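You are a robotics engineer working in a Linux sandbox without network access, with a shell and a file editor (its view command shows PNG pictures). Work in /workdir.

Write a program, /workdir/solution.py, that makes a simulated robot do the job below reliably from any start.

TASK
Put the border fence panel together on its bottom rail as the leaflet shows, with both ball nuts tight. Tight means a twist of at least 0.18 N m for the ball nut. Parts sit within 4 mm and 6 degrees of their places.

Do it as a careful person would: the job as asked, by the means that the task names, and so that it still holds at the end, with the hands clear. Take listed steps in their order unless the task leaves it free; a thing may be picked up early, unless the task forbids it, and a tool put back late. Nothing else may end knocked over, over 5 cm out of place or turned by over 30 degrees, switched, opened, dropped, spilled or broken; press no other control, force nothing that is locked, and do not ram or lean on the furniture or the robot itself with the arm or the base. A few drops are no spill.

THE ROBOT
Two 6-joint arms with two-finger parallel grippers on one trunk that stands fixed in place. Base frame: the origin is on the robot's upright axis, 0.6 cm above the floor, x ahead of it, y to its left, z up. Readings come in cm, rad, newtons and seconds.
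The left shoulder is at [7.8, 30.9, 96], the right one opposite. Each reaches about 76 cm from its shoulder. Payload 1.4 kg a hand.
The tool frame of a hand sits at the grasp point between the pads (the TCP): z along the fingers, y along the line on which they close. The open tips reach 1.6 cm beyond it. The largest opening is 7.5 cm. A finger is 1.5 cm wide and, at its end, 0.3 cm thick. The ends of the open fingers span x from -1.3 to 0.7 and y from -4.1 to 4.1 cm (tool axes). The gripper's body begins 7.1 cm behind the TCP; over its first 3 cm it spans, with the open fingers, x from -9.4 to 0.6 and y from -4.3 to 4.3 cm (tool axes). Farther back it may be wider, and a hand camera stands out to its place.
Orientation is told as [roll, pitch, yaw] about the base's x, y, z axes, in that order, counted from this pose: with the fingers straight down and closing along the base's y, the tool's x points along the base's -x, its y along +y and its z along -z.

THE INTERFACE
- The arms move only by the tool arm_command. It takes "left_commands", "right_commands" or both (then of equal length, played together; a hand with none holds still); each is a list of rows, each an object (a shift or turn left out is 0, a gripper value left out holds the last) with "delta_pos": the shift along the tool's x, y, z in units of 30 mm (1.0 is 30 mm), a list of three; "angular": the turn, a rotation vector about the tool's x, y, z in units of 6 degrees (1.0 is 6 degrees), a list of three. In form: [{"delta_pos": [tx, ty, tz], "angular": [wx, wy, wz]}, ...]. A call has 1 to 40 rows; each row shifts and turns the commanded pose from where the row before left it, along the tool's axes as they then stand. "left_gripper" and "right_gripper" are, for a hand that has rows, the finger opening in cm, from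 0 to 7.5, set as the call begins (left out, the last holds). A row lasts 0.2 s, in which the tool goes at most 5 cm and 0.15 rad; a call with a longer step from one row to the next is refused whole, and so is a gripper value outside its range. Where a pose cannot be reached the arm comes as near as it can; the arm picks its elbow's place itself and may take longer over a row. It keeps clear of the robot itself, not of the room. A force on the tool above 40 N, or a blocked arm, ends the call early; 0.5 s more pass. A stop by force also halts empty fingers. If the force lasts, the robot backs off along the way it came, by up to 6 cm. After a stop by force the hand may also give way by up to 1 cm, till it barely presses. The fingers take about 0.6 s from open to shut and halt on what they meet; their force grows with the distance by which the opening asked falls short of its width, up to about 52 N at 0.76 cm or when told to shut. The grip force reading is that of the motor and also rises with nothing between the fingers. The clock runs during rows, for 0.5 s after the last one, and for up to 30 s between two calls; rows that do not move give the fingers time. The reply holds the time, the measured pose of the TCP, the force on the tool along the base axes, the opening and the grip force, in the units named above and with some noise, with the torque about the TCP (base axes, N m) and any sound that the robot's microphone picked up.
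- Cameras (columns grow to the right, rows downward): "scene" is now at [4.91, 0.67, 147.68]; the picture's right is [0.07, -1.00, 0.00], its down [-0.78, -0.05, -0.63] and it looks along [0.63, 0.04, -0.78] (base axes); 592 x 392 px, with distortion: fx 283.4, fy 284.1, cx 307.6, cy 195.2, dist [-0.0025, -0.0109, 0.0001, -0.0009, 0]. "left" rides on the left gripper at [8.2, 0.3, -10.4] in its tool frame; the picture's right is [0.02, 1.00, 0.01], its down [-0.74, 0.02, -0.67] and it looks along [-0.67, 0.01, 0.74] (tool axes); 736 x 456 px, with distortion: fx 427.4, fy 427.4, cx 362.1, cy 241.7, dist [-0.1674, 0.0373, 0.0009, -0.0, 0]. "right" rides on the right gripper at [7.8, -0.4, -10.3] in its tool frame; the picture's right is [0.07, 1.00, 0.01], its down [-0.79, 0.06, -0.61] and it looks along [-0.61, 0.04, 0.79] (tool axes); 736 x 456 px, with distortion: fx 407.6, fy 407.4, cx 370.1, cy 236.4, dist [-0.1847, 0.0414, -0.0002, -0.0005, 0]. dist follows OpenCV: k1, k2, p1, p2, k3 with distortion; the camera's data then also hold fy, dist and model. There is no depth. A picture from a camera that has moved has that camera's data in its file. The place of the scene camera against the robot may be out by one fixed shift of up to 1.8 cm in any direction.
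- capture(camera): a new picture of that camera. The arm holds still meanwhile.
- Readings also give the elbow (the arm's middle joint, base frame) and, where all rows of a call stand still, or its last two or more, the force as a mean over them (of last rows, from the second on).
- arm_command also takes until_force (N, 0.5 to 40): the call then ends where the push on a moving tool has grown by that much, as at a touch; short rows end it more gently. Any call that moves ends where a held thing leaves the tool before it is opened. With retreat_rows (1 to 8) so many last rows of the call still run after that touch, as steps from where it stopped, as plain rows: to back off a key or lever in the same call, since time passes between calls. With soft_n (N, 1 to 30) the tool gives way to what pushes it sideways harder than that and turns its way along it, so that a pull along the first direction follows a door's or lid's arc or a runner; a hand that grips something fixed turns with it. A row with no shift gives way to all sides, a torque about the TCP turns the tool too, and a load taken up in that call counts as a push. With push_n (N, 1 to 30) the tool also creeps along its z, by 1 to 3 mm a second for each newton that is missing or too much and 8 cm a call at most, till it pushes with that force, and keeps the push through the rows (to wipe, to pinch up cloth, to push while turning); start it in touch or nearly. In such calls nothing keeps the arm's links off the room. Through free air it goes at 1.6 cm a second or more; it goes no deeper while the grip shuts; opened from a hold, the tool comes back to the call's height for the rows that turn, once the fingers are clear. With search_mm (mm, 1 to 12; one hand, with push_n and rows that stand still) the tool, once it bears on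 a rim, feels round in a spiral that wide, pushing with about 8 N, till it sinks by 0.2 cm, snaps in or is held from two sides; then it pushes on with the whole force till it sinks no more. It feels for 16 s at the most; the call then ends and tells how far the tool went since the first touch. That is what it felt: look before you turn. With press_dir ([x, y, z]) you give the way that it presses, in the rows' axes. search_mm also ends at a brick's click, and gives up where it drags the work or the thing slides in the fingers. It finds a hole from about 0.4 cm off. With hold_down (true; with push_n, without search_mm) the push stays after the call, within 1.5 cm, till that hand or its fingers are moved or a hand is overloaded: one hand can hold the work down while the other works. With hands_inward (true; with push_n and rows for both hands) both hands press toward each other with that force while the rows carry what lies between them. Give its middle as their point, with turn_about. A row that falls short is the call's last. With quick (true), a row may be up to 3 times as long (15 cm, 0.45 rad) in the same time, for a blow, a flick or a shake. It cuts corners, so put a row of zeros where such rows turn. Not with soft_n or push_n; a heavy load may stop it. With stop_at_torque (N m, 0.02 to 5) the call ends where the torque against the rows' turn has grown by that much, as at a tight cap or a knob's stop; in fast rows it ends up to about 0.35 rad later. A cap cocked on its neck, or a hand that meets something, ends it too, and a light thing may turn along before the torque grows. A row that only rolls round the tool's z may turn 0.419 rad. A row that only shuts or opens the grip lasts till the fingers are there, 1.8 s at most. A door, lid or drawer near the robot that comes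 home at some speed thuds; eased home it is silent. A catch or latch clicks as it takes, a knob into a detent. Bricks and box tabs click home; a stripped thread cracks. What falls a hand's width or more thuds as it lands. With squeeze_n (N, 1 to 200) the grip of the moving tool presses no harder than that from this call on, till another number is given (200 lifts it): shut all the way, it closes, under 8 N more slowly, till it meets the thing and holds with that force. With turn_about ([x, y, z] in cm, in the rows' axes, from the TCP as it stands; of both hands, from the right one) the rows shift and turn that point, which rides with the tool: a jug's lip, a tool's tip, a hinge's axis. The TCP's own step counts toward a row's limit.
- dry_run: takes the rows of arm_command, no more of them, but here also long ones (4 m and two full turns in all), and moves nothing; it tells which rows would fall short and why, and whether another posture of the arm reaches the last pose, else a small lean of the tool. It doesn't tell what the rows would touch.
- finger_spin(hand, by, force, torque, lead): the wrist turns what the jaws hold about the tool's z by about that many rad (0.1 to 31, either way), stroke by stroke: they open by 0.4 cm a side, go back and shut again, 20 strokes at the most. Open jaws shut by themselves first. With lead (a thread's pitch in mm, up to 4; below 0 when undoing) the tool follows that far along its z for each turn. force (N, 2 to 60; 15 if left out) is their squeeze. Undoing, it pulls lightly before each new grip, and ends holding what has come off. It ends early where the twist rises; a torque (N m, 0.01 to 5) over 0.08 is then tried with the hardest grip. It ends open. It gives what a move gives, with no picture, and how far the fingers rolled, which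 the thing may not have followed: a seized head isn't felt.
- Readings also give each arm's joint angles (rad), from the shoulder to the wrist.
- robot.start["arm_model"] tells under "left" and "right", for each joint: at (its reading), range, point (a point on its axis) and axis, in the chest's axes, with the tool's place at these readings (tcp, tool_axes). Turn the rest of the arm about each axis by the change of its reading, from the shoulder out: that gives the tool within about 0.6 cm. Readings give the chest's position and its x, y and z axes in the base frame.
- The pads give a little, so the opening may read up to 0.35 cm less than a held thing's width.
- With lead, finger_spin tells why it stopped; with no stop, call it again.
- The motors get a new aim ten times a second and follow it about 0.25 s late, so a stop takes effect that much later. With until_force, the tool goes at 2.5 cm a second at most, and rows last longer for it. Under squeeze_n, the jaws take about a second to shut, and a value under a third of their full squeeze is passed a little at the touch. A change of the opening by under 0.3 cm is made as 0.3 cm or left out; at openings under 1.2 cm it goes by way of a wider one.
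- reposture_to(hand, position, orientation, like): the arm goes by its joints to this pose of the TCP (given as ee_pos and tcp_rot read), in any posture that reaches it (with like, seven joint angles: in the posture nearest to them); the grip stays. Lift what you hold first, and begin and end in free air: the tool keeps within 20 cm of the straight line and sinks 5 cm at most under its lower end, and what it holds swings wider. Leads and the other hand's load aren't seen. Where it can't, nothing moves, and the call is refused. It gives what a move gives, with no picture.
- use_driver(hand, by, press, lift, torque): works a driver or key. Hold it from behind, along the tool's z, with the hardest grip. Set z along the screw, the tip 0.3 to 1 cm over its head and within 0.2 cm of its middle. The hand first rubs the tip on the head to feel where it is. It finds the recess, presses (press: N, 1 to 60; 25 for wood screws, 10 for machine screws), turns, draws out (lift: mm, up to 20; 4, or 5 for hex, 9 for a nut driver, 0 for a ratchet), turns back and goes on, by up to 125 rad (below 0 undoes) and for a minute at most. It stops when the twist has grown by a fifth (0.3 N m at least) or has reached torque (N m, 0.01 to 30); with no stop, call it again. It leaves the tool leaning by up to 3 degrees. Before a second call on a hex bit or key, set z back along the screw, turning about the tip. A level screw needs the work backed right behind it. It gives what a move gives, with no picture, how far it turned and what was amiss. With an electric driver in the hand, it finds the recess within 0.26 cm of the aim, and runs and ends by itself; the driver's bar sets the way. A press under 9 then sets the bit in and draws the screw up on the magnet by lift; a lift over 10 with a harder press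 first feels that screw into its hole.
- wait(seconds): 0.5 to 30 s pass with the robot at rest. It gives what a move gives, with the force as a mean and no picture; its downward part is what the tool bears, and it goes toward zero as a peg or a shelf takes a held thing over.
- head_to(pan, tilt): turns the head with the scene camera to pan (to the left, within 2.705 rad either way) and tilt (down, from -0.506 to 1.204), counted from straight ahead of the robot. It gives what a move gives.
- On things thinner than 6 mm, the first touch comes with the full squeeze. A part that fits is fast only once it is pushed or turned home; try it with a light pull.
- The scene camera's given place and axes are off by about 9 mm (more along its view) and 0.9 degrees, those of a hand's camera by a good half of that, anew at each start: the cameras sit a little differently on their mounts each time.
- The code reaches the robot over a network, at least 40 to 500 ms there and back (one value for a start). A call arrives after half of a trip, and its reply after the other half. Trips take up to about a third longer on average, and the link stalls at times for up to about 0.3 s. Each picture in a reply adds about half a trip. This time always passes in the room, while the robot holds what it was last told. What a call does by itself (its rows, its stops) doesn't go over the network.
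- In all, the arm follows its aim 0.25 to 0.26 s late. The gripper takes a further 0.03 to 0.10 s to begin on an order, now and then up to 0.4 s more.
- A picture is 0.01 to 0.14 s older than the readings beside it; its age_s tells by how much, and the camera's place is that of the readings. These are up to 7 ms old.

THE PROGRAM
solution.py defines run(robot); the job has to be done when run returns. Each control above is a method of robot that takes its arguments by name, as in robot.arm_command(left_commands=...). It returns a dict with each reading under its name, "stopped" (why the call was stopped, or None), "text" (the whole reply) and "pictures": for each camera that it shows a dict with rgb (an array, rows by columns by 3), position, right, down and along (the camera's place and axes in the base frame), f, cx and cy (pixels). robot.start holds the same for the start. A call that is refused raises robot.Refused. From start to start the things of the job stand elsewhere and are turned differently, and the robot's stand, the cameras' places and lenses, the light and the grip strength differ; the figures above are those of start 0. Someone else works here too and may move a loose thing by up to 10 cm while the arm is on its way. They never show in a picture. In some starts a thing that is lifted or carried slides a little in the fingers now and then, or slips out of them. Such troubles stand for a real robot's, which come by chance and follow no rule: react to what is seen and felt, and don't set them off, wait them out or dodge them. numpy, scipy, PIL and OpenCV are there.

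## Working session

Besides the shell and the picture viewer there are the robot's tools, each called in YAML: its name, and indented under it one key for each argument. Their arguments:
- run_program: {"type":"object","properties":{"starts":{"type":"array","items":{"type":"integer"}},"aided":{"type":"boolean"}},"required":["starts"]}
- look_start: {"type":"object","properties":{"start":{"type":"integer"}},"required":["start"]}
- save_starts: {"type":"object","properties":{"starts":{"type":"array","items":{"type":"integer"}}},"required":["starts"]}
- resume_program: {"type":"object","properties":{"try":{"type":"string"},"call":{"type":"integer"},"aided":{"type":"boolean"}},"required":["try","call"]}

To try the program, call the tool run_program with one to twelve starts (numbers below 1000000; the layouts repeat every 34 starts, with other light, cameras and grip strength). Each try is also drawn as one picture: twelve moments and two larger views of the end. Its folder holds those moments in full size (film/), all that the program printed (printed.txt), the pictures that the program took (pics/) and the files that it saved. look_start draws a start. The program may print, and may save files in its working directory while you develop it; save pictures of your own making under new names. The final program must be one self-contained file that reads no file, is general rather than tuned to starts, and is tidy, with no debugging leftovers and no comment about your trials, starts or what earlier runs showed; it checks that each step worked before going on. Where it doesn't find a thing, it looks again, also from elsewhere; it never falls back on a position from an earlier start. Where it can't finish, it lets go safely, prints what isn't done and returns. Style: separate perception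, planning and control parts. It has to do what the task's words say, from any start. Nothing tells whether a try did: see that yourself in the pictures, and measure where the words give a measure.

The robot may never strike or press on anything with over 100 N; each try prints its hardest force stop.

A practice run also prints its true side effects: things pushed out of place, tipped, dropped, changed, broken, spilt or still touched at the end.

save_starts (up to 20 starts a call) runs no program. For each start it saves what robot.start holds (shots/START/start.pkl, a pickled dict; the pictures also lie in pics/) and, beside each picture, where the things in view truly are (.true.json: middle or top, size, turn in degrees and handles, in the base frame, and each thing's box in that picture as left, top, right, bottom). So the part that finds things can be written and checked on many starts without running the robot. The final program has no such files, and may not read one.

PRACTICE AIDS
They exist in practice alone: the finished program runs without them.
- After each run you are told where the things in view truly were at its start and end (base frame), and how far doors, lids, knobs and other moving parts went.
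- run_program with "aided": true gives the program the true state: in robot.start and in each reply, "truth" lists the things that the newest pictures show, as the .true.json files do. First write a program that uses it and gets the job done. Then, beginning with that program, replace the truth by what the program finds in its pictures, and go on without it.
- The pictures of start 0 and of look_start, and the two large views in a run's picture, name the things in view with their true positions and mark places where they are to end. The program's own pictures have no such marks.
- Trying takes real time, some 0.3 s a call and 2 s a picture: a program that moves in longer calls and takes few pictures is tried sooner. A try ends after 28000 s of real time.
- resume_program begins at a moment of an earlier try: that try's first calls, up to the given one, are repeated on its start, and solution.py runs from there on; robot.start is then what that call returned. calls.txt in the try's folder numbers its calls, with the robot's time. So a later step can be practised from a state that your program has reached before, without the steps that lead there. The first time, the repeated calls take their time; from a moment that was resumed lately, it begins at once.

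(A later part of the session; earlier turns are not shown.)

```bash
cd /workdir/dev; cat src/00*.py 2>/dev/null; cat src/30_belief.py
```

```text
# =============================================================================
# Perception: one Kalman filter over the arms, the cameras and the parts
# =============================================================================

JITTER = 0.0015
FOOT_SPREAD = (2.5, 2.0, 1.5, 0.006, 0.01, 0.005)
LARGEST_ELBOW_ERROR = 0.15
USUAL_BENCH_HEIGHT = 74.0
SUSPECT, SEEN, SURE = 0, 1, 2
NEW_SIDE = np.cos(14 * DEG)


def fit_floor(seen, shape):
    """The covariance that is left in even the best fit, largest along the line of sight."""
    sight = np.r_[shape.centre - inverse(seen)[:3, 3], np.zeros(4)]
    spin = 0.0015 + 0.005 * norm(sight) / shape.extent[0] ** 2
    floor = np.diag(np.square([0.012] * 3 + [0.0015, 0.0015, spin, 0.002])) + 0.005 ** 2 * np.outer(sight, sight)
    return floor * (30 if shape.is_motley else 1)


class Frame:
    """An uncertain pose, in the world or riding on another frame."""

    def __init__(self, world, local, spread, parent=None):
        self.world, self.local, self.parent = world, local, parent
        self.slot = world.allot(self, spread)

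    @property
    def pose(self):
        return self.local if self.parent is None else self.parent.pose @ self.local

    def sensitivity(self):
        """This frame's twist for a unit error of each unknown of the filter."""
        if self.parent is None:
            rows = np.zeros((6, len(self.world.covariance)))
        else:
            rows = adjoint(inverse(self.local)) @ self.parent.sensitivity()
        rows[:, self.slot] += np.eye(6)
        return rows

    def correct(self, change):
        self.local = self.local @ from_twist(change)

    def loosen(self, spread, about=None):
        """Admits an unseen move, given as spreads in the axes of the world pose 'about'."""
        carry = np.eye(6) if about is None else adjoint(inverse(self.pose) @ about)
        self.world.covariance[self.slot, self.slot] += (carry * np.square(spread)) @ carry.T

    def ride_on(self, parent):
        place, rows = self.pose, self.sensitivity()
        self.parent, self.local = parent, place
        if parent is not None:
            self.local = inverse(parent.pose) @ place
            rows -= adjoint(inverse(self.local)) @ parent.sensitivity()
        change = np.eye(len(self.world.covariance))
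        change[self.slot] = rows
        self.world.covariance = change @ self.world.covariance @ change.T


class Part(Frame):
    """A thing on the bench. It has a seat once it is fitted.

    A loose part is only a suspect till a hand has seen it, and is sure once seen from a second side.
    The haunts of a held part are the poses that it came from and is bound for.
    """
    is_tight, clamped_at = False, 0.0

    def __init__(self, world, kind, place, parent):
        super().__init__(world, inverse(parent.pose) @ place, np.zeros(6), parent)
        self.kind, self.shape, self.seat, self.setbacks, self.haunts = kind, kind.shape, None, 0, []
        self.certainty, self.first_bearing = SURE if kind in FIXTURES else SUSPECT, None
        world.parts.append(self)

    def correct(self, change):
        """A nut's turn about its own axis cannot be seen, and is left as it is."""
        super().correct(np.r_[change[:5], 0] if self.kind is NUT else change)

    def note_sighting(self, camera):
        bearing = unit(camera.pose[:3, 3] - self.centre)
        if self.certainty == SUSPECT:
            self.certainty, self.first_bearing = SEEN, bearing
        elif self.certainty == SEEN and self.world.missing(self.kind) and bearing @ self.first_bearing < NEW_SIDE:
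            self.certainty = SURE
            self.world.has_seen_pickets |= not self.world.missing(PLAIN, TWISTED)

    @property
    def size(self):
        return self.world.size_of(self.kind)

    @property
    def centre(self):
        return self.point(*self.shape.centre)

    @property
    def is_held(self):
        return isinstance(self.parent, Arm)

    @property
    def is_loose(self):
        return self.kind in LOOSE_KINDS and not (self.seat or self.is_held)

    @property
    def is_locked(self):
        """Whether it is kept in its seat by a part fitted later, or by its own thread."""
        keepers = {SHOE: (PLAIN, TWISTED), TOP_RAIL: (NUT,), **dict.fromkeys(BARS, (TOP_RAIL,))}.get(self.kind, ())
        seats = [other.seat for other in self.world.of_kind(*keepers) if other.seat and self.seat]
        return self.is_tight or any(self.kind is not SHOE or seat.x == self.seat.x for seat in seats)

    def upset(self, far):
        """Admits that it may have slid in the fingers, or been pushed along the bench, by about so far.
        A small part may also turn in the fingers, or lean on the edge of a board."""
        is_small = self.kind in SMALL_KINDS
        if self.is_held:
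            self.loosen(far * np.array([0.6, 0.03, 0.6, 0.03, 0.2, 0.03]), self.parent.pose)
            self.loosen([0, 0, 0, 0, 0, 0.25 * far * is_small])
        else:
            tipping = 0.25 * far * (is_small and self.is_loose and abs(self.world.inside_boards(self.centre)) < 2.5)
            turning = min(2 * far / self.shape.extent[0], 0.3 if self.kind in FIXTURES else 0.5)
            self.loosen([far, far, 0.01 + tipping, 0.001 + tipping, 0.001 + tipping, turning], shift(*self.centre))

    def come_to_rest(self, place):
        """It has sunk to the height and the lean of this pose, or on till it lies, about where it was."""
        if self.kind in (NUT, FINIAL) and lean(place) > self.kind.leans[0]:
            spot = place @ inverse(self.kind.resting(lean(place), self.size))
            place = spot @ self.kind.resting(self.kind.leans[0], self.size)
        middle = shift(*self.centre)
        offset = to_twist(inverse(middle) @ self.pose @ inverse(place) @ middle)
        resting = middle @ from_twist(offset * (1, 1, 0, 0, 0, 1)) @ inverse(middle) @ place
        self.local = inverse(self.parent.pose) @ resting
        self.upset(0.3 * abs(offset[Z]))

    def point(self, x=0.0, y=0.0, z=0.0):
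        return apply(self.pose, self.size * np.array([x, y, z]))


class Arm:
    """Where an arm truly is, given its readings and its estimated errors.

    Each joint is off by a constant, by sag under gravity, by flex under the motor's effort,
    by backlash, by more near full stretch, and by a little jitter that is new at each move.
    The foot seems shifted by so much that fingers pointing down are about where they are read.
    """

    def __init__(self, world, name, reply, shot):
        self.world, self.name = world, name
        self.nominal_foot = shift(6, 30 * SIDES[name], 96)
        self.foot = Frame(world, self.nominal_foot @ turn(Y, -0.015), FOOT_SPREAD)
        self.errors = np.array([[0] * 6, [0, 0, 0, 0.006, 0.006, 0], [-0.06] * 6, [-0.002] * 6, [0] * 6, [0] * 6], float)
        self.slot = world.allot(self, np.ravel([
            [0.01, 0.01, 0.012, 0.065, 0.03, 0.045], [0, 0.001, 0.002, 0.006, 0.008, 0.008],
            [0.06] * 6, [0.002] * 6, [0.03] * 6, [JITTER] * 6]))
        usual = shift(42, 25 * SIDES[name], 85) @ FINGERS_DOWN
        self.joints = self.command = solve_joints(inverse(self.nominal_foot) @ usual)
        world.constrain(self.sensitivity()[:3], apply(inverse(self.pose), usual[:3, 3]), [0.4, 0.4, 0.2])
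        self.command, self.lens = None, Picture(shot)
        self.read(reply)
        mount = inverse(self.nominal_foot @ forward(self.joints)) @ self.lens.told_pose
        self.camera = Frame(world, mount, [0.45, 0.45, 0.55, 0.005, 0.005, 0.005], self)

    def read(self, reply):
        axes = Rotation.from_euler("xyz", reply[f"{self.name}_tcp_rot"]).as_matrix()
        tool = inverse(self.nominal_foot) @ pose(axes, reply[f"{self.name}_ee_pos"]) @ FINGERS_DOWN
        side, raw = SIDES[self.name], reply[f"{self.name}_joint angles"]
        joints = np.array([-side * raw[0], raw[1], raw[3] - QUARTER, raw[4], side * (raw[5] - QUARTER), -side * raw[6]])
        links, weights = link_frames(joints), np.repeat([0.05, 0.5], 3)
        twists = joint_twists(links, links[6]) * weights[:, None]
        miss = to_twist(inverse(links[6]) @ tool) * weights
        joints += np.linalg.solve(twists.T @ twists + np.eye(6), twists.T @ miss).clip(-0.002, 0.002)
        if self.command is None:
            self.command = joints
        else:
            self._renew_jitter(np.abs(joints - self.joints))
        self.joints = joints
        self.opening = reply[f"{self.name}_finger_gap"]
        self.force = np.array(reply.get(f"{self.name}_mean force", reply[f"{self.name}_ft_force"]))
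        self.moment = np.array(reply[f"{self.name}_moment"])

    def _renew_jitter(self, travel):
        kept = np.exp(-np.maximum(travel - 0.001, 0) / 0.08)
        slot = np.arange(self.slot.stop - 6, self.slot.stop)
        covariance = self.world.covariance
        covariance[slot, :] *= kept[:, None]
        covariance[:, slot] *= kept
        covariance[slot, slot] += (1 - kept ** 2) * JITTER ** 2
        self.errors[-1] *= kept

    def _stretch(self, joints):
        """The share of the foot's seeming shift that is lost, since a nearly straight elbow cannot account for it."""
        half_bend = (joints[..., 2] - STRAIGHT_ELBOW) / 2
        x, y, z = (self.foot.pose - self.nominal_foot)[:3, 3]
        bearing, slant = joints[..., 0], joints[..., 1] + half_bend
        outward = (x * np.cos(bearing) + y * np.sin(bearing)) * np.sin(slant) + z * np.cos(slant)
        utmost = np.maximum(half_bend - np.copysign(LARGEST_ELBOW_ERROR / 2, outward), 0)
        possible = FULL_SPAN * np.abs(np.cos(utmost) - np.cos(half_bend))
        return np.maximum(1 - possible / (np.abs(outward) + 1e-6), 0)

    def _stand(self, joints):
        lost = np.multiply.outer((self.nominal_foot - self.foot.pose)[:2, 3], self._stretch(joints))
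        return shift(*lost) @ self.foot.pose

    def _error_terms(self, joints, effort):
        sag, ones = gravity_torques(joints), np.ones_like(joints)
        backlash = np.tanh(effort / 0.004 - sag / 0.05)
        return np.stack([ones, sag, effort * ones, backlash, self._stretch(joints)[..., None] * ones, ones], axis=-2)

    def deviation(self, joints, effort=0.0):
        return (self._error_terms(joints, effort) * self.errors).sum(axis=-2)

    def links(self, joints, effort=0.0):
        true = joints + self.deviation(joints, effort)
        return self._stand(true)[..., None, :, :] @ link_frames(true)

    @property
    def effort(self):
        return np.clip(self.command - self.joints, -0.08, 0.08)

    @property
    def pose(self):
        return self.links(self.joints, self.effort)[6]

    @property
    def load(self):
        return next((part for part in self.world.parts if part.parent is self), None)

    def solve(self, tool):
        """The joint readings at which the tool truly has this pose."""
        true = solve_joints(inverse(self.foot.pose) @ tool)
        far = self._stretch(true) > 0
        for _ in range(5 * far.any()):
            true[far] = solve_joints(inverse(self._stand(true[far])) @ tool[far])
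        return true - self.deviation(true)

    def joint_room(self, joints):
        """Distance to the stretched elbow or to the nearest limit, which holds for the read and the true angles."""
        offsets = self.errors[0]
        room = np.minimum(joints + offsets.clip(max=0) - JOINT_LOW, JOINT_HIGH - joints - offsets.clip(min=0))
        return np.nan_to_num(np.minimum(room.min(axis=-1), (joints[..., 2] + 1.2) / 3), nan=-1.0)

    def upset(self, far):
        """Admits that the hand may be off by about so far in this posture."""
        slot = np.arange(self.slot.stop - 6, self.slot.stop)
        self.world.covariance[slot, slot] += (0.008 * far) ** 2

    def sensitivity(self):
        links = self.links(self.joints, self.effort)
        rows = adjoint(inverse(links[6]) @ self.foot.pose) @ self.foot.sensitivity()
        twists = joint_twists(links, links[6])
        rows[:, self.slot] = np.hstack([twists * term for term in self._error_terms(self.joints, self.effort)])
        return rows

    def correct(self, change):
        self.errors += change.reshape(self.errors.shape)

    def spheres(self, joints, opening, cargo=None):
        """Centres and radii of spheres that cover the arm, and a cargo given in tool axes."""
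        hand = hand_spheres(opening, self.camera.local)
        if cargo is not None:
            hand = np.r_[hand, cargo]
        links = self.links(joints)
        frames = links[..., LINK_SPHERES[:, 0].astype(int), :3, :]
        on_links = np.einsum("...kij,kj->...ki", frames[..., :3], LINK_SPHERES[:, 1:4]) + frames[..., 3]
        on_hand = hand[:, :3] @ np.swapaxes(links[..., 6, :3, :3], -1, -2) + links[..., 6, None, :3, 3]
        return np.concatenate([on_links, on_hand], axis=-2), np.r_[LINK_SPHERES[:, 4], hand[:, 3]]


class KitSize:
    """The factor by which all parts differ from their nominal size."""

    def __init__(self, world):
        self.value = 1.0
        self.slot = world.allot(self, [0.04])

    def correct(self, change):
        self.value *= np.exp(change[0])


class World:
    """All that is known about where things are, with one joint covariance."""
    has_seen_pickets = False

    def __init__(self):
        self.covariance = np.zeros((0, 0))
        self.members, self.parts, self.clutter, self.hunches = [], [], [], []
        self.arms, self.head, self.rail, self.front, self.clue = {}, None, None, None, None
        self.kit = KitSize(self)
        self.table = Frame(self, shift(z=USUAL_BENCH_HEIGHT), [0, 0, 1.5, 0.002, 0.002, 0])

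    @property
    def size(self):
        return self.kit.value

    @property
    def bench(self):
        return self.table.pose[2, 3]

    def size_of(self, kind):
        return 1.0 if kind is LEAFLET else self.size

    def allot(self, member, spread):
        start = len(self.covariance)
        self.covariance = np.pad(self.covariance, (0, len(spread)))
        self.covariance[start:, start:] = np.diag(np.square(spread))
        self.members.append(member)
        return slice(start, start + len(spread))

    def forget(self, part):
        self.parts.remove(part)
        self.members.remove(part)
        self.covariance = np.delete(np.delete(self.covariance, part.slot, 0), part.slot, 1)
        for member in self.members:
            if member.slot.start > part.slot.start:
                member.slot = slice(member.slot.start - 6, member.slot.stop - 6)

    @property
    def load(self):
        return next((part for part in self.parts if part.is_held), None)

    def other(self, arm):
        return next(each for each in self.arms.values() if each is not arm)

    def nearest_arm(self, point):
        return min(self.arms.values(), key=lambda arm: norm(arm.foot.pose[:3, 3] - point))

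    def of_kind(self, *kinds):
        return [part for part in self.parts if part.kind in kinds]

    def missing(self, *kinds):
        return max(0, sum(kind.count for kind in kinds) - sum(part.certainty == SURE for part in self.of_kind(*kinds)))

    @property
    def unsure(self):
        return [part for part in self.parts if part.certainty < SURE]

    @property
    def suspects(self):
        return [part for part in self.parts if part.certainty == SUSPECT]

    def inside_boards(self, points):
        """How far the points lie inside the edge of a board; negative off the boards."""
        depth = np.full(np.shape(points)[:-1], -99.0)
        for board in self.of_kind(RACK, BOARD):
            local, (low, high) = apply(inverse(board.pose), points)[..., :2], board.shape.boxes[0, :, :2] * self.size
            depth = np.maximum(depth, np.minimum(high - local, local - low).min(axis=-1))
        return depth

    def off_chocks(self, points):
        """How far the points lie from that half of the board on which the top rail's chocks stand."""
        board = self.of_kind(BOARD)[0]
        along, back, _ = np.moveaxis((points - board.centre) @ board.pose[:3, :3], -1, 0)
        side = np.sign((self.rail.centre - board.centre) @ board.pose[:3, 0])
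        return np.maximum(np.abs(along * side - 7) - 3, np.abs(back) - 10)

    def inside_bench(self, points):
        """How far the points lie inside that part of the bench on which the kit is laid out."""
        along, back, _ = np.moveaxis(apply(inverse(self.front), points), -1, 0)
        return np.minimum(68 - np.abs(along), np.minimum(back, 66 - back))

    def support(self, points):
        """Height of the bench, or of a board on it, under the points."""
        return self.bench + BOARD_THICKNESS * self.size * (self.inside_boards(points) > 0)

    def on_rail(self, x, z):
        return self.rail.pose @ shift(x * self.size, 0, z * self.size)

    def is_on_panel(self, point):
        along, across, height = apply(inverse(self.rail.pose), point) / self.size
        return abs(along) < 17 and abs(across) < 3 and height > RAIL_TOP

    def absorb(self, rows, information, pull):
        """Kalman update by evidence, in information form, on rows @ error."""
        cross = self.covariance @ rows.T
        gain = cross @ np.linalg.inv(np.eye(len(rows)) + information @ rows @ cross)
        self.covariance -= gain @ information @ cross.T
        self.covariance = (self.covariance + self.covariance.T) / 2
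        change = gain @ pull
        for member in self.members:
            member.correct(change[member.slot])

    def constrain(self, rows, misses, spreads):
        weights = np.diag(1 / np.square(spreads))
        self.absorb(np.atleast_2d(rows), weights, weights @ misses)

    @staticmethod
    def relative_rows(frame, reference):
        """The twist of a frame against a reference frame, for each unknown of the filter."""
        return frame.sensitivity() - adjoint(inverse(frame.pose) @ reference.pose) @ reference.sensitivity()

    def doubt(self, frame, reference, point):
        """Covariance, in world axes, of a point riding on a frame, against a reference frame."""
        rows = (adjoint(shift(*-point) @ frame.pose) @ self.relative_rows(frame, reference))[:3]
        return rows @ self.covariance @ rows.T

    def seize(self, arm, part):
        """The fingers have shut on a part, which now rides on the tool."""
        part.haunts, part.seat = [part.pose], None
        part.ride_on(arm)
        self.clamp(arm, part)

    def clamp(self, arm, part):
        """A held part is midway between the fingers and, unless their gap shows that they hold it over its corners,
        square to them."""
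        part.clamped_at = arm.opening
        part.loosen([0.05, 0.3, 0.05, 0.04, 0.015, 0.04], arm.pose)
        along, _, height = apply(inverse(part.local), (0, 0, 0.8))
        middle = (along * (part.kind is TOP_RAIL), 0, BALL_HEIGHT * self.size if part.kind is NUT else height)
        is_round = part.kind is NUT or (part.kind is FINIAL and height > 3)
        flat_axes = [] if is_round else [Z]
        if not is_round and (arm.opening < part.kind.width * self.size + 0.02 or part.kind is TOP_RAIL):
            flat_axes.append(np.abs(part.local[1, :2]).argmin())
            if part.kind is not TOP_RAIL:
                part.correct([0, 0, 0, 0, 0, wrap(np.arctan2(part.local[1, 1], part.local[1, 0]), QUARTER)])
        else:
            part.loosen([0, 0, 0, 0, 0, 0.12])
        middle, axes = apply(part.local, middle), part.local[:3, flat_axes].T
        rows = adjoint(shift(*-middle) @ part.local) @ self.relative_rows(part, arm)
        self.constrain(np.r_[rows[[Y]], np.cross(axes, (0, 1, 0)) @ rows[3:]],
                       -np.r_[middle[Y], axes[:, Y]], [0.03] + [0.015] * len(axes))

    def lose(self, part):
        """The part is no longer where it was; it is to be looked for near there, and at its haunts on the panel."""
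        self.clue = part.centre
        places = part.haunts if part.is_held else [part.pose]
        self.hunches += [(part.kind, place) for place in places if self.is_on_panel(apply(place, part.shape.centre))]
        self.forget(part)

    def screen(self, eye, owner, ignore=()):
        """What may block the view from the pose 'eye' of a camera on the arm 'owner'."""
        to_eye = inverse(eye)
        solids = [(to_eye @ part.pose, part.shape.slabs[int(part.kind is RACK):] * part.size, 0.06)
                  for part in self.parts if part not in ignore and part.kind is not BOARD]
        solids.append((to_eye, ROBOT_BODY.slabs[:1], 0.0))
        spheres = [np.zeros((0, 4))]
        for arm in self.arms.values():
            hand = inverse(arm.camera.local) if arm is owner else to_eye @ arm.pose
            if arm not in ignore:
                solids.append((hand, hand_shape(arm.opening).slabs, 0.1 if arm is owner else 0.3))
            if arm is not owner:
                centres, radii = arm.spheres(arm.joints, arm.opening)
                spheres.append(np.c_[apply(to_eye, centres), radii + 0.3][radii > 0.78])
        return Screen(solids, np.vstack(spheres))

    def in_view(self, lens, eye, owner, points, ignore=()):
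        seen = apply(inverse(eye), points)
        return lens.shows(seen) & ~self.screen(eye, owner, ignore).hides(seen)

    def has_close_view(self, arm, point, ignore=()):
        eye = arm.camera.pose
        return norm(point - eye[:3, 3]) < 33 and self.in_view(arm.lens, eye, arm, point[None], ignore)[0]

    def share_in_view(self, lens, eye, owner, part, ignore=()):
        """How much of a part a camera sees. A bar cannot be told without its top."""
        shape = part.shape
        points = apply(part.pose, np.r_[shape.core, [UP * (shape.extent[2] + 0.5)]] * part.size)
        shown = self.in_view(lens, eye, owner, points, [part, *ignore])
        return shown[:-1].mean() * (shown[-1] or part.kind not in BARS)

    def match(self, picture, camera, thing):
        """Fits a part, or an arm's fingers, to a picture. Changes nothing."""
        is_part = isinstance(thing, Part)
        rows = np.r_[self.relative_rows(thing, camera), np.zeros((1, len(self.covariance)))]
        rows[6, self.kit.slot] = is_part
        shape, size = (thing.shape, thing.size) if is_part else (hand_shape(thing.opening), 1.0)
        seen = inverse(camera.pose) @ thing.pose
        floor = fit_floor(seen, shape)
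        screen = self.screen(camera.pose, camera.parent, [thing] + self.suspects * (camera is not self.head))
        fit = OutlineFitter(picture, shape, seen, size, rows @ self.covariance @ rows.T + floor, screen).fit()
        if fit:
            fit.rows, fit.floor = rows, floor
        return fit

    def accept(self, fit):
        soften = np.linalg.inv(np.eye(7) + fit.information @ fit.floor)
        self.absorb(fit.rows, soften @ fit.information, soften @ fit.pull)

    def has_strayed(self, part, fit):
        """Whether a fit has settled on a neighbour of the part."""
        centre = apply(part.pose @ from_twist(fit.change), part.shape.centre * part.size)
        others = [other for other in self.parts if other is not part and other.certainty == SURE]
        return any(norm(other.centre - centre) < 1.6 for other in others)

    def measure(self, picture, camera, thing, merit=0.55, upset=0.0):
        """Updates the filter by a sighting of enough merit, trying also if the thing was upset by so far.

        Gives the fit, or None if the thing is out of view. Once the bottom rail is seen, the camera's place is not doubted.
        """
        fit, kept = self.match(picture, camera, thing), self.covariance.copy()
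        arms = set(self.arms.values()) & ({thing.parent} ^ {camera.parent}) if fit and upset else set()
        for share, gain in ((0.25, 0.06), (1, 0.12)) if fit and upset else ():
            is_kept_still = thing.parent in arms or thing.is_locked
            if fit.merit < (0.7 if is_kept_still or thing.kind in FIXTURES else 0.85):
                thing.upset(share * upset * (0.2 if is_kept_still else 1))
                for arm in arms:
                    arm.upset(share * upset * (arm is not camera.parent or not picture.shows_rail))
                moved = self.match(picture, camera, thing)
                is_better = moved and moved.shown > 0.6 * fit.shown and moved.merit > max(0.62, fit.merit + gain)
                if is_better and not self.has_strayed(thing, moved):
                    fit, kept = moved, self.covariance.copy()
        self.covariance = kept
        if arms and thing.kind in BARS and thing.parent in arms and fit.merit < 0.66:
            fit = self.match_swung(picture, camera, thing, max(0.66, fit.merit + 0.12)) or fit
        if fit and fit.merit >= merit:
            self.accept(fit)
            picture.shows_rail |= thing is self.rail and fit.merit > 0.72 and fit.shown > 0.3
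        return fit

    def match_swung(self, picture, camera, bar, merit):
        """Looks for a bar that has slid far in the fingers or swung about the pads, and leaves it where it fits so well."""
        usual, kept, best = bar.local, (bar.local, self.covariance.copy()), None
        spare = bar.shape.extent[2] * self.size - apply(inverse(usual), (0, 0, FINGERTIP))[Z]
        bar.upset(0.4)
        bar.loosen([0, 0, 0.5, 0, 0, 0])
        bar.parent.upset(0.25)
        for slide, swing in itertools.product(np.arange(-1.5, spare + 0.5, 1.5)[:5], np.arange(-3, 4) * 0.16):
            bar.local = shift(z=1) @ turn(Y, swing) @ shift(z=-1) @ usual @ shift(z=-slide)
            fit, oddness = self.match(picture, camera, bar), 0.1 * abs(swing) + 0.005 * abs(slide)
            if fit and fit.shown > 0.3 and fit.merit - oddness > merit:
                merit, best, kept = fit.merit - oddness, fit, (bar.local, self.covariance)
        bar.local, self.covariance = kept
        return best

    def slide_of(self, picture, camera, bar):
        """How far a bar's face runs on, with no edge across it, below where its foot is thought to be."""
        eye, half = apply(inverse(bar.pose), camera.pose[:3, 3]), bar.kind.width / 2
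        face, heights = bar.pose @ turn(Z, QUARTER * round(np.arctan2(eye[Y], eye[X]) / QUARTER)), np.arange(1, -4, -0.05)
        points = apply(face, shift(half, half * np.array([[-0.4], [0], [0.4]]), heights)[..., :3, 3] * bar.size)
        shown = self.in_view(picture, camera.pose, camera.parent, points.reshape(-1, 3), [bar]).reshape(3, -1).all(axis=0)
        pixels = picture.project(apply(inverse(camera.pose), points))
        light = np.log(picture.sample(pixels) + 15)
        span = int(np.clip(3.3 / norm(np.diff(pixels[1], axis=0)).mean(), 2, 16))
        is_end = (np.median(np.abs(light[:, span:] - light[:, :-span]).mean(axis=2), axis=0) > 0.08) | ~shown[span:]
        return 0.25 - heights[is_end.argmax() + span // 2]

    def tie(self, part, camera, fit):
        """Notes no more of a sighting than the part's heading, and that it lies on that line of sight."""
        eye, axes = camera.pose[:3, 3], part.pose[:3, :3]
        sight = apply(part.pose @ from_twist(fit.change), part.shape.centre * part.size) - eye
        spot = eye + sight * (part.centre - eye)[2] / sight[2]
        place = shift(*spot) @ turn(Z, axes[2] @ fit.change[3:6]) @ shift(*-part.centre) @ part.pose
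        part.local = inverse(part.parent.pose) @ place
        across = np.linalg.svd((sight @ axes)[None])[2][1:]
        self.constrain(across @ self.relative_rows(part, camera)[:3], [0, 0], [0.4, 0.4])
```

```bash
cd /workdir/dev; cat src/40_finder.py
```

```text
# =============================================================================
# Perception: finding things whose places are not known
# =============================================================================

CLOSE_VIEW = 42.0
LOOK_ALIKES = ((POST,), (PLAIN, TWISTED), (TOP_RAIL,), (FINIAL,), (SHOE, NUT))


def bench_grid(world, step, low=(14, -85), high=(95, 85)):
    """Points on the bench and its boards, as far as an arm can reach and a little more."""
    xs, ys = np.meshgrid(*(np.arange(first, last, step) for first, last in zip(low, high)))
    points = np.c_[xs.ravel(), ys.ravel(), np.zeros(xs.size)]
    points = points[np.hypot(points[:, 0] - 6, np.abs(points[:, 1]) - 30) < 90]
    points[:, 2] = world.support(points)
    return points


@dataclass
class Guess:
    """Where a thing may be, with spreads in world axes about its middle, and what it stands in or on."""
    kind: Kind
    place: np.ndarray
    spread: tuple
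    holder: Frame
    merit: float = 0.0


class Finder:
    """Searches one picture: first by colour, then by edges, and last by fitting the outline.

    The unknown parts are those that this picture has not borne out; they are looked for anew.
    """

    def __init__(self, world, picture, camera, unknown=()):
        self.world, self.picture, self.camera, self.unknown = world, picture, camera, list(unknown)
        self.is_close, self.to_eye = camera is not world.head, inverse(camera.pose)
        self.pixel = 1.15 * (camera.pose[2, 3] - world.bench + 4) / picture.focal
        self.edges = picture.edge_maps((0, 0), picture.valid.shape[::-1])
        self.warmth, self.masks = self._colours()

    def pixels(self, points):
        return self.picture.project(apply(self.to_eye, points))

    def cells(self, points):
        """Row and column of the points; those outside the picture fall on its rim."""
        pixels, (rows, columns) = self.pixels(points) + 0.5, self.picture.valid.shape
        return pixels[..., 1].clip(0, rows - 1).astype(int), pixels[..., 0].clip(0, columns - 1).astype(int)

    def window(self, width):
        return np.ones((int(width / self.pixel) | 1,) * 2, np.uint8)

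    def uncovered(self, boards=False):
        """Which pixels show neither the robot nor a known thing."""
        world, eye, mask = self.world, self.camera.pose, self.picture.valid.astype(np.uint8)
        solids = [apply(part.pose, solid * part.size) for part in world.parts if part not in self.unknown
                  for solid in part.shape.solids[int(part.kind in (RACK, BOARD) and not boards):]]
        solids += [apply(world.table.pose, list(itertools.product(*zip(low + (0, 2, 1), high - (0, 2, 3)))))
                   for low, high in world.clutter] + ROBOT_BODY.solids[:1]
        for arm in world.arms.values():
            solids += [apply(arm.pose, solid) for solid in hand_shape(arm.opening).solids]
            if arm is not self.camera.parent:
                solids += [centre + ring(0, radius + 0.5, sides=12) @ eye[:3, :3].T
                           for centre, radius in zip(*arm.spheres(arm.joints, arm.opening))]
        for solid in solids:
            if ((solid - eye[:3, 3]) @ eye[:3, 2]).min() > 1:
                cv2.fillConvexPoly(mask, cv2.convexHull(np.round(self.pixels(solid)).astype(np.int32)), 0)
        return cv2.erode(mask, np.ones((3, 3), np.uint8)) > 0

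    def _colours(self):
        """How warm each pixel is and which material it may show, judged against the colour of the bench."""
        rgb = cv2.GaussianBlur(self.picture.rgb, (0, 0), 0.7)
        spots = bench_grid(self.world, 1.0, (28, -60), (80, 60))
        if self.world.front is not None:
            spots = spots[(self.world.inside_boards(spots) < 0) & (self.world.inside_bench(spots) > 0)]
        samples = rgb[self.cells(spots)][self.uncovered()[self.cells(spots)]]
        red, green, blue = samples.T
        samples = samples[(green > 55) & (red < 1.45 * blue)]
        shade = rgb / (np.median(samples, axis=0) if len(samples) > 20 else np.median(rgb)) + 0.03
        red, green, blue = np.moveaxis(shade, 2, 0)
        light, warmth = shade.mean(axis=2), (red - blue) / (red + blue)
        purple = cv2.GaussianBlur((red + blue - 2 * green) / (3 * light), (0, 0), 0.7)
        darkness = light / cv2.morphologyEx(light, cv2.MORPH_CLOSE, self.window(9))
        glow = warmth - cv2.morphologyEx(warmth, cv2.MORPH_OPEN, self.window(5))
        iron = ((darkness < 0.75) & (warmth < 0.12)) | ((darkness < 0.5) & (warmth < 0.3))
        return warmth, {
            "iron": iron, "steel": iron | ((purple > 0.012) & (warmth < 0.15) & (light < 1.3)),
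            "brass": (warmth > 0.3) & (glow > 0.07) & (purple < 0.05), "wood": warmth > 0.14,
            "paper": cv2.erode(darkness, self.window(8)) < 0.75,
            "bench": (np.abs(warmth) < 0.08) & (darkness > 0.6) & (light > 0.35)}

    def colour_shares(self, spots, offsets, mask, least):
        """Which spots have enough of these offsets on the mask: 1 is right, -1 wrong and 0 covered."""
        index, right, wrong = np.arange(len(spots)), np.zeros(len(spots)), np.zeros(len(spots))
        for some in np.split(offsets, (1, 4)):
            values = mask[self.cells(spots[index, None] + some)]
            right[index] += (values > 0).sum(axis=1)
            wrong[index] += (values < 0).sum(axis=1)
            index = index[wrong[index] <= 2 + right[index]]
        shares = right / (right + wrong + 1)
        return np.where((right > 0.35 * len(offsets)) & (shares > least), shares, 0)

    def edge_merits(self, kind, turned, spots, edges):
        """How well the outline of a thing with these axes meets the picture's edges at each spot."""
        size, merits = self.world.size_of(kind), np.zeros(len(spots))
        tiles = np.floor(spots[:, :2] / (90 * self.pixel)) @ (1, 1000)
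        for tile in np.unique(tiles):
            some = spots[tiles == tile]
            seen = self.to_eye @ shift(*some.mean(axis=0)) @ turned
            points, normals = OutlineFitter(self.picture, kind.shape, seen, size, np.eye(7), Screen()).outline(np.zeros(7))
            if len(points) > 15:
                few = np.searchsorted(np.cumsum(emphasis(normals)), np.linspace(0.01, 0.99, 50))
                ways = np.round(np.arctan2(normals[few, 1], normals[few, 0]) / np.pi * EDGE_DIRECTIONS).astype(int)
                cells = self.cells(some[:, None] + apply(turned, points[few] * size))
                merits[tiles == tile] = edges[(ways % EDGE_DIRECTIONS, *cells)].mean(axis=1)
        return merits

    def spots_for(self, kind, step):
        spots, eye = bench_grid(self.world, step), self.camera.pose[:3, 3]
        if kind in LOOSE_KINDS:
            spots = spots[self.world.inside_bench(spots) > (2.5 if kind in BARS else -0.5)]
            for leaflet in self.world.of_kind(LEAFLET):
                along, back, _ = apply(inverse(leaflet.pose), spots).T
                spots = spots[(np.abs(along) > 19) | (back < 0)]
        else:
            spots[:, 2] = self.world.bench
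            if kind is not BOTTOM_RAIL:
                spots = spots[norm(spots - self.world.rail.centre) < 48]
        return spots[norm(spots - eye) < CLOSE_VIEW + kind.shape.extent.max() / 2] if self.is_close else spots

    def guesses(self, kind, leaning, most):
        """The likeliest places for a thing of this kind that rests with this lean."""
        world, size = self.world, self.world.size_of(kind)
        rest = kind.resting(leaning, size)
        length = np.abs(rest[:2, :3] * kind.shape.extent).max()
        step = max(0.3, length / 45)
        turn_step = min(2 * step / length, 0.3 if self.is_close else 0.4)
        if kind.period > np.pi:
            yaws = heading(world.rail.pose) + np.arange(-0.6, 0.6, turn_step)
        else:
            yaws = np.arange(0, kind.period if np.sin(leaning) < 0.1 else 2 * np.pi, turn_step) - np.pi
        mask = np.where(self.masks[kind.material], 1, -1).astype(np.int8) * self.uncovered(kind is BOARD)
        edges = np.array([cv2.dilate(each, self.window(1.3 * step)) for each in self.edges])
        is_propped = kind is TOP_RAIL or (kind in BARS and leaning > 0)
        spots = self.spots_for(kind, step) + 0.6 * UP * is_propped
        near_material = cv2.dilate((mask > 0).astype(np.uint8), self.window(1 + length / 10))
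        spots = spots[near_material[self.cells(spots + apply(rest, kind.shape.centre * size))] > 0]
        found = [np.zeros((0, 5))]
        for yaw in yaws:
            turned = turn(Z, yaw) @ rest
            shares = self.colour_shares(spots, apply(turned, kind.shape.core * size), mask, 0.6)
            good = np.flatnonzero(shares)
            merits = self.edge_merits(kind, turned, spots[good], edges) + 0.3 * shares[good]
            found.append(np.c_[spots[good], np.full(len(good), yaw), merits])
        found, chosen = np.concatenate(found), []
        while len(found) and len(chosen) < most and found[:, 4].max() > 0.45:
            best = found[found[:, 4].argmax()]
            chosen.append(best)
            is_crowded = sum(norm(each[:2] - best[:2]) < 2 for each in chosen) > self.is_close
            is_alike = is_crowded | (np.abs(wrap(found[:, 3] - best[3], np.ptp(yaws) + turn_step)) < 1.5 * turn_step)
            found = found[~((norm(found[:, :2] - best[:2]) < 2) & is_alike)]
        return [Guess(kind, shift(*each[:3]) @ turn(Z, each[3]) @ rest,
                      self.spread_at(kind, each[:3], step, turn_step, is_propped), world.table) for each in chosen]

    def spread_at(self, kind, spot, step, turn_step, is_propped):
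        """Small things may lean on a board's edge, and long things that lie on whatever is under them."""
        height, tilt = 0.03, 0.003
        if is_propped:
            height, tilt = (0.6, 0.05) if kind is TOP_RAIL else (1.0, 0.12)
        elif kind is LEAFLET:
            tilt = 0.03
        elif kind in SMALL_KINDS:
            height, tilt = (0.35, 0.17) if abs(self.world.inside_boards(spot)) < 2 else (0.04, 0.015)
        return step, step, height, tilt, tilt, 0.6 * turn_step

    def over_edge(self, guess):
        """The same guess, but tipped over the edge of the nearest board."""
        world, eye, foot = self.world, self.camera.pose[:3, 3], guess.place[:3, 3]
        inward = unit(world.inside_boards(foot + np.eye(3)) - world.inside_boards(foot - np.eye(3)))
        foot = eye + (foot - eye) * (world.bench + 0.55 - eye[Z]) / (foot - eye)[Z]
        place = shift(*foot) @ from_twist(np.r_[0, 0, 0, 0.42 * np.cross(inward, UP)]) @ pose(guess.place[:3, :3])
        return Guess(guess.kind, place, (0.35, 0.35, 0.1, 0.07, 0.07, 0.25), guess.holder)

    def hunch_guesses(self, kind):
        """Where a lost part may have stayed behind. What is let go of over its seat may hang above that."""
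        height = {NUT: 0.6, FINIAL: 0.4, TOP_RAIL: 1.5, **dict.fromkeys(BARS, 1.0)}.get(kind, 0.05)
        spread = (0.4, 0.4, height, 0.03, 0.03, 0.5 / kind.shape.extent[0])
        return [Guess(kind, place, spread, self.world.rail) for lost, place in self.world.hunches if lost is kind]

    def rack_guesses(self, kind):
        holes = [(x, 0) for x in RACK_POSTS] if kind is POST else [(x, RACK_DEPTH) for x in RACK_PICKETS]
        return [Guess(kind, rack.pose @ shift(*self.world.size * np.r_[hole, RACK_FLOOR]),
                      (0.15, 0.15, 0.05, 0.006, 0.006, 0.01), rack) for rack in self.world.of_kind(RACK) for hole in holes]

    def all_guesses(self, kinds, fallen=False):
        """Guesses for things as they are laid out, or for bars that have fallen over."""
        for kind in kinds:
            may_lie = kind not in BARS and (self.is_close or kind is not SHOE)
            for leaning in kind.leans if fallen else (0, *kind.leans * may_lie):
                for guess in self.guesses(kind, leaning, 2 + 2 * kind.count):
                    yield guess
                    if kind is SHOE and not leaning and abs(self.world.inside_boards(guess.place[:3, 3])) < 2:
                        yield self.over_edge(guess)
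            if not fallen:
                yield from self.hunch_guesses(kind) + (self.rack_guesses(kind) if kind in BARS else [])

    def share_in_view(self, part):
        return self.world.share_in_view(self.picture, self.camera.pose, self.camera.parent, part, self.unknown)

    def share_on_material(self, part, mask=True):
        points = apply(part.pose, part.shape.core * self.world.size)
        return (self.masks[part.kind.material] & mask)[self.cells(points)].mean()

    def is_gone(self, part, mask=True):
        """Whether the picture clearly shows that nothing of the kind is where the part should be."""
        is_near = not self.is_close or norm(part.centre - self.camera.pose[:3, 3]) < CLOSE_VIEW
        return is_near and self.share_in_view(part) > 0.8 and self.share_on_material(part, mask) < 0.15

    def block_flaw(self, part, fit):
        """What a rack's fit loses in merit if its blocks do not look redder than its board."""
        if part.kind is not RACK:
            return 0
        rows = [(0, RACK_TOP), (RACK_DEPTH, RACK_TOP), (-6, BOARD_THICKNESS), (-9, BOARD_THICKNESS)]
        points = np.array([(x, y, z) for y, z in rows for x in np.linspace(-6.5, 6.5, 20)])
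        red, green, _ = self.picture.rgb[self.cells(apply(part.pose @ from_twist(fit.change), points * part.size))].T
        blocks, board = np.percentile(((red - green) / (red + green + 1)).reshape(2, -1), 70, axis=1)
        return np.clip(0.3 - 5 * (blocks - board), 0, 0.3)

    def has_room(self, guess, centre, others):
        """Whether a thing with this middle keeps out of the other parts, and out of the rack's blocks."""
        for rack in self.world.of_kind(RACK):
            spot, boxes = apply(inverse(rack.pose), centre)[:2] / rack.size, rack.shape.boxes[1:, :, :2]
            if guess.holder is not rack and ((boxes[:, 0] < spot) & (spot < boxes[:, 1])).all(axis=1).any():
                return False
        return all(norm((centre - other.centre)[:2]) > 0.42 * (guess.kind.width + other.kind.width) for other in others)

    def try_out(self, guess, least=np.inf):
        """Fits a guess and notes its merit. With enough of it, the thing joins the world."""
        world, kind = self.world, guess.kind
        others = [other for other in world.of_kind(*[kind] if guess.holder is world.rail else LOOSE_KINDS)
                  if other not in self.unknown and not other.is_held]
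        part = Part(world, kind, guess.place, guess.holder)
        part.loosen(guess.spread, shift(*part.centre))
        share = self.share_in_view(part)
        fit = world.match(self.picture, self.camera, part) if share > (0.5 if self.is_close else 0.3) else None
        guess.merit = 0
        if fit and fit.shown > 0.4:
            centre = apply(part.pose @ from_twist(fit.change), part.shape.centre * world.size)
            if kind in FIXTURES or self.has_room(guess, centre, others):
                is_fallen = lean(guess.place) > 0.5 and not (kind is NUT and 1 < lean(guess.place) < QUARTER)
                oddness = 2 * is_fallen + (kind in BARS and guess.holder is world.table) + (guess.holder is world.rail)
                guess.merit = fit.merit - 0.2 * (1 - fit.shown) - 0.06 * oddness - self.block_flaw(part, fit)
        if guess.merit < least:
            return world.forget(part)
        if guess.holder is world.table:
            part.loosen((8, 8, 0, 0, 0, 0.3 * (kind in FIXTURES)), shift(*part.centre))
        if self.is_close or kind is TOP_RAIL:
            part.note_sighting(self.camera)
        if part.certainty and kind not in (LEAFLET, BOARD):
            return world.accept(fit)
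        return world.tie(part, self.camera, fit)

    def lacks(self, kinds):
        """From afar, look-alikes are only told apart by their number, and one too many is kept in mind."""
        known = [part for part in self.world.of_kind(*kinds) if part not in self.unknown]
        spare = SHOE in kinds and not self.is_close and self.world.missing(*kinds) > 0
        return len(known) < sum(kind.count for kind in kinds) + spare

    def find(self, kinds, guesses, least):
        """Adopts the best of the guesses, as long as the kit lacks things of these kinds."""
        guesses = list(guesses) if self.lacks(kinds) else []
        for guess in guesses:
            self.try_out(guess)
        for guess in sorted(guesses, key=lambda each: -each.merit):
            if guess.merit > least and self.lacks([guess.kind] if self.is_close else kinds):
                self.try_out(guess, least)
        self.to_eye = inverse(self.camera.pose)

    def find_front(self):
        """The bench's front edge, which runs close before the boards, as a frame with x along it and y onto the bench."""
        yaws, gaps = (each.ravel() for each in np.meshgrid(np.arange(-0.6, 0.6, 0.01), np.arange(12, 40, 0.3)))
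        frames = self.world.rail.pose @ turn(Z, yaws) @ shift(y=-gaps)
        oddness = 0.004 * gaps
        for board in self.world.of_kind(RACK, BOARD):
            corners = apply(board.pose, board.shape.solids[0] * board.size)
            margins = ((corners - frames[:, None, :3, 3]) * frames[:, None, :3, Y]).sum(axis=2).min(axis=1)
            oddness += 0.05 * np.maximum(np.abs(margins - 5.5) - 5, 0)
        along, inward, _, middle = np.moveaxis(frames[:, None, :3], -1, 0)
        line = middle + along * np.linspace(-62, 62, 50)[:, None]
        run = self.pixels(line[:, 30]) - self.pixels(line[:, 20])
        ways = np.round(np.arctan2(run[:, 0], -run[:, 1]) / np.pi * EDGE_DIRECTIONS).astype(int) % EDGE_DIRECTIONS
        on_bench = sum(self.masks["bench"][self.cells(line + depth * inward)] for depth in (1, 2.5, 4.5)) / 3
        shown = self.uncovered()[self.cells(line)]
        contrast = norm(self.picture.rgb[self.cells(line + inward)] - self.picture.rgb[self.cells(line - inward)])
        merits = self.edges[(ways[:, None], *self.cells(line))] * on_bench ** 2 * contrast / (contrast + 15)
        return frames[np.argmax((merits * shown).sum(axis=1) / (shown.sum(axis=1) + 8) - oddness)]

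    def _trace_side(self, board, frame, side, slack, shown):
        """How far the board reaches toward one side of a frame, and how clearly its edge shows there."""
        size, (low, high) = self.world.size, board.shape.boxes[0, :, :2]
        reach, ahead, _, behind = np.roll(np.r_[high, -low], -side) * size
        frame = frame @ turn(Z, side * QUARTER)
        height = BOARD_THICKNESS * size * (apply(inverse(frame), self.camera.pose[:3, 3])[0] < reach)
        outs = np.arange(reach - slack, reach + slack, 0.08)
        points = apply(frame, shift(outs[:, None], np.linspace(1.5 - behind, ahead - 1.5, 30), height)[..., :3, 3])
        inner, outer, beyond = (self.picture.sample(self.pixels(points + out * frame[:3, 0]), self.warmth)
                                for out in (-1.5 * self.pixel, 1.5 * self.pixel, 4.0))
        usable = shown[self.cells(points)]
        steps = (inner - np.abs(outer)).clip(0, 0.4) * (outer < 0.6 * inner) * np.where(beyond < 0.6 * inner, 1, 0.4)
        steps = (steps * usable).sum(axis=1) / (usable.sum(axis=1) + 6)
        return (outs[steps.argmax()] if steps.max() > 0.07 else reach) / size, steps.max()

    def trace_boards(self, slack):
        """Finds the edges of the boards, whose sizes vary, within this distance of where they are thought to be."""
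        shown = self.uncovered()
        for board in self.world.of_kind(RACK, BOARD):
            yaws = np.arange(-0.2, 0.2, 0.01) if board.kind is BOARD and not self.is_close else [0.0]
            sides = np.array([[self._trace_side(board, board.pose @ turn(Z, yaw), side, slack, shown)
                               for side in range(4)] for yaw in yaws])
            best = sides[..., 1].sum(axis=1).argmax()
            board.correct([0, 0, 0, 0, 0, yaws[best]])
            if board.kind is RACK:
                sides[best, ::2, 0] = RACK.shape.extent[0] / 2
            board.shape = board_shape(sides[best, :, 0], board.kind is RACK)

    def find_fixtures(self):
        world = self.world
        for kind in FIXTURES:
            if world.missing(kind) and (world.rail or kind is BOTTOM_RAIL):
                self.find([kind], self.guesses(kind, 0, 4), 0.2 if kind is LEAFLET else 0.3)
            world.rail = next(iter(world.of_kind(BOTTOM_RAIL)), None)
        if world.front is None and not world.missing(*FIXTURES):
            self.trace_boards(7)
            world.front = self.find_front()
            self.find_clutter()

    def joint_merit(self):
        """How well the unknown parts fit where they are thought to be."""
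        fits = [(part, self.world.match(self.picture, self.camera, part)) for part in self.unknown]
        return np.mean([fit.merit - self.block_flaw(part, fit) if fit and fit.shown > 0.3 else 0.3 for part, fit in fits])

    def find_again(self, fixture):
        """Looks round a fixture for a place where it fits clearly better with all that is on it, and notes it there."""
        world, start, kept = self.world, fixture.local, self.world.covariance.copy()
        best, least = start, max(0.6, self.joint_merit() + 0.15)
        fixture.upset(0.8)
        for guess in self.guesses(fixture.kind, 0, 5):
            offset = (guess.place - world.table.pose @ start)[:2, 3]
            fixture.local = shift(*offset) @ start @ turn(Z, wrap(heading(guess.place) - heading(start), np.pi))
            merit = self.joint_merit() if norm(offset) < 13 else 0
            if merit > least:
                least, best = merit, fixture.local
        fixture.local = best
        fit = best is not start and world.match(self.picture, self.camera, fixture)
        world.covariance = kept
        if fit:
            fixture.upset(4)
            world.accept(fit)

    def find_clutter(self):
        """Notes the cloths, which are all that is large, warm in colour and not a board."""
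        cloth = (self.masks["wood"] & self.uncovered(boards=True)).astype(np.uint8)
        cloth = cv2.morphologyEx(cv2.morphologyEx(cloth, cv2.MORPH_CLOSE, self.window(1.5)), cv2.MORPH_OPEN, self.window(5))
        spots = bench_grid(self.world, 2.5)
        spots = spots[(cloth[self.cells(spots + 2 * UP)] > 0) & (np.abs(spots[:, 1]) > 15)]
        for x in np.unique(spots[:, 0]):
            ys = np.sort(spots[spots[:, 0] == x, 1])
            for run in np.split(ys, np.flatnonzero(np.diff(ys) > 3) + 1):
                self.world.clutter.append((np.r_[x - 1.2, run[0] - 0.5, 0], np.r_[x + 1.2, run[-1] + 0.5, 6]))

    def find_parts(self):
        """Finds what the kit lacks, and drops the suspects that this explains or refutes."""
        world, least = self.world, 0.62 if self.is_close else 0.5
        for part in world.suspects if not self.is_close else []:
            world.forget(part)
        for kinds in LOOK_ALIKES:
            if kinds[0] in BARS:
                self.find(kinds, (guess for kind in kinds for guess in self.rack_guesses(kind)), least + 0.06)
        for kinds in LOOK_ALIKES:
            self.find(kinds, self.all_guesses(kinds), least)
            standing = [part for part in world.of_kind(*kinds) if lean(part.pose) < 0.5]
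            if kinds[0] in BARS and len(standing) < sum(kind.count for kind in kinds):
                self.find(kinds, self.all_guesses(kinds, fallen=True), least)
        unexplained = self.uncovered()
        for part in self.unknown:
            heirs = [other for other in world.of_kind(*LOOSE_KINDS)
                     if other not in self.unknown and norm(other.centre - part.centre) < 2.5]
            for heir in heirs:
                heir.setbacks = part.setbacks
            if heirs or self.is_gone(part, unexplained):
                world.forget(part)
        world.hunches = [hunch for hunch in world.hunches if world.missing(hunch[0])]
        for part in world.unsure:
            kinds = next(kinds for kinds in LOOK_ALIKES if part.kind in kinds)
            if not world.missing(*([part.kind] if part.certainty else kinds)):
                world.forget(part)
```

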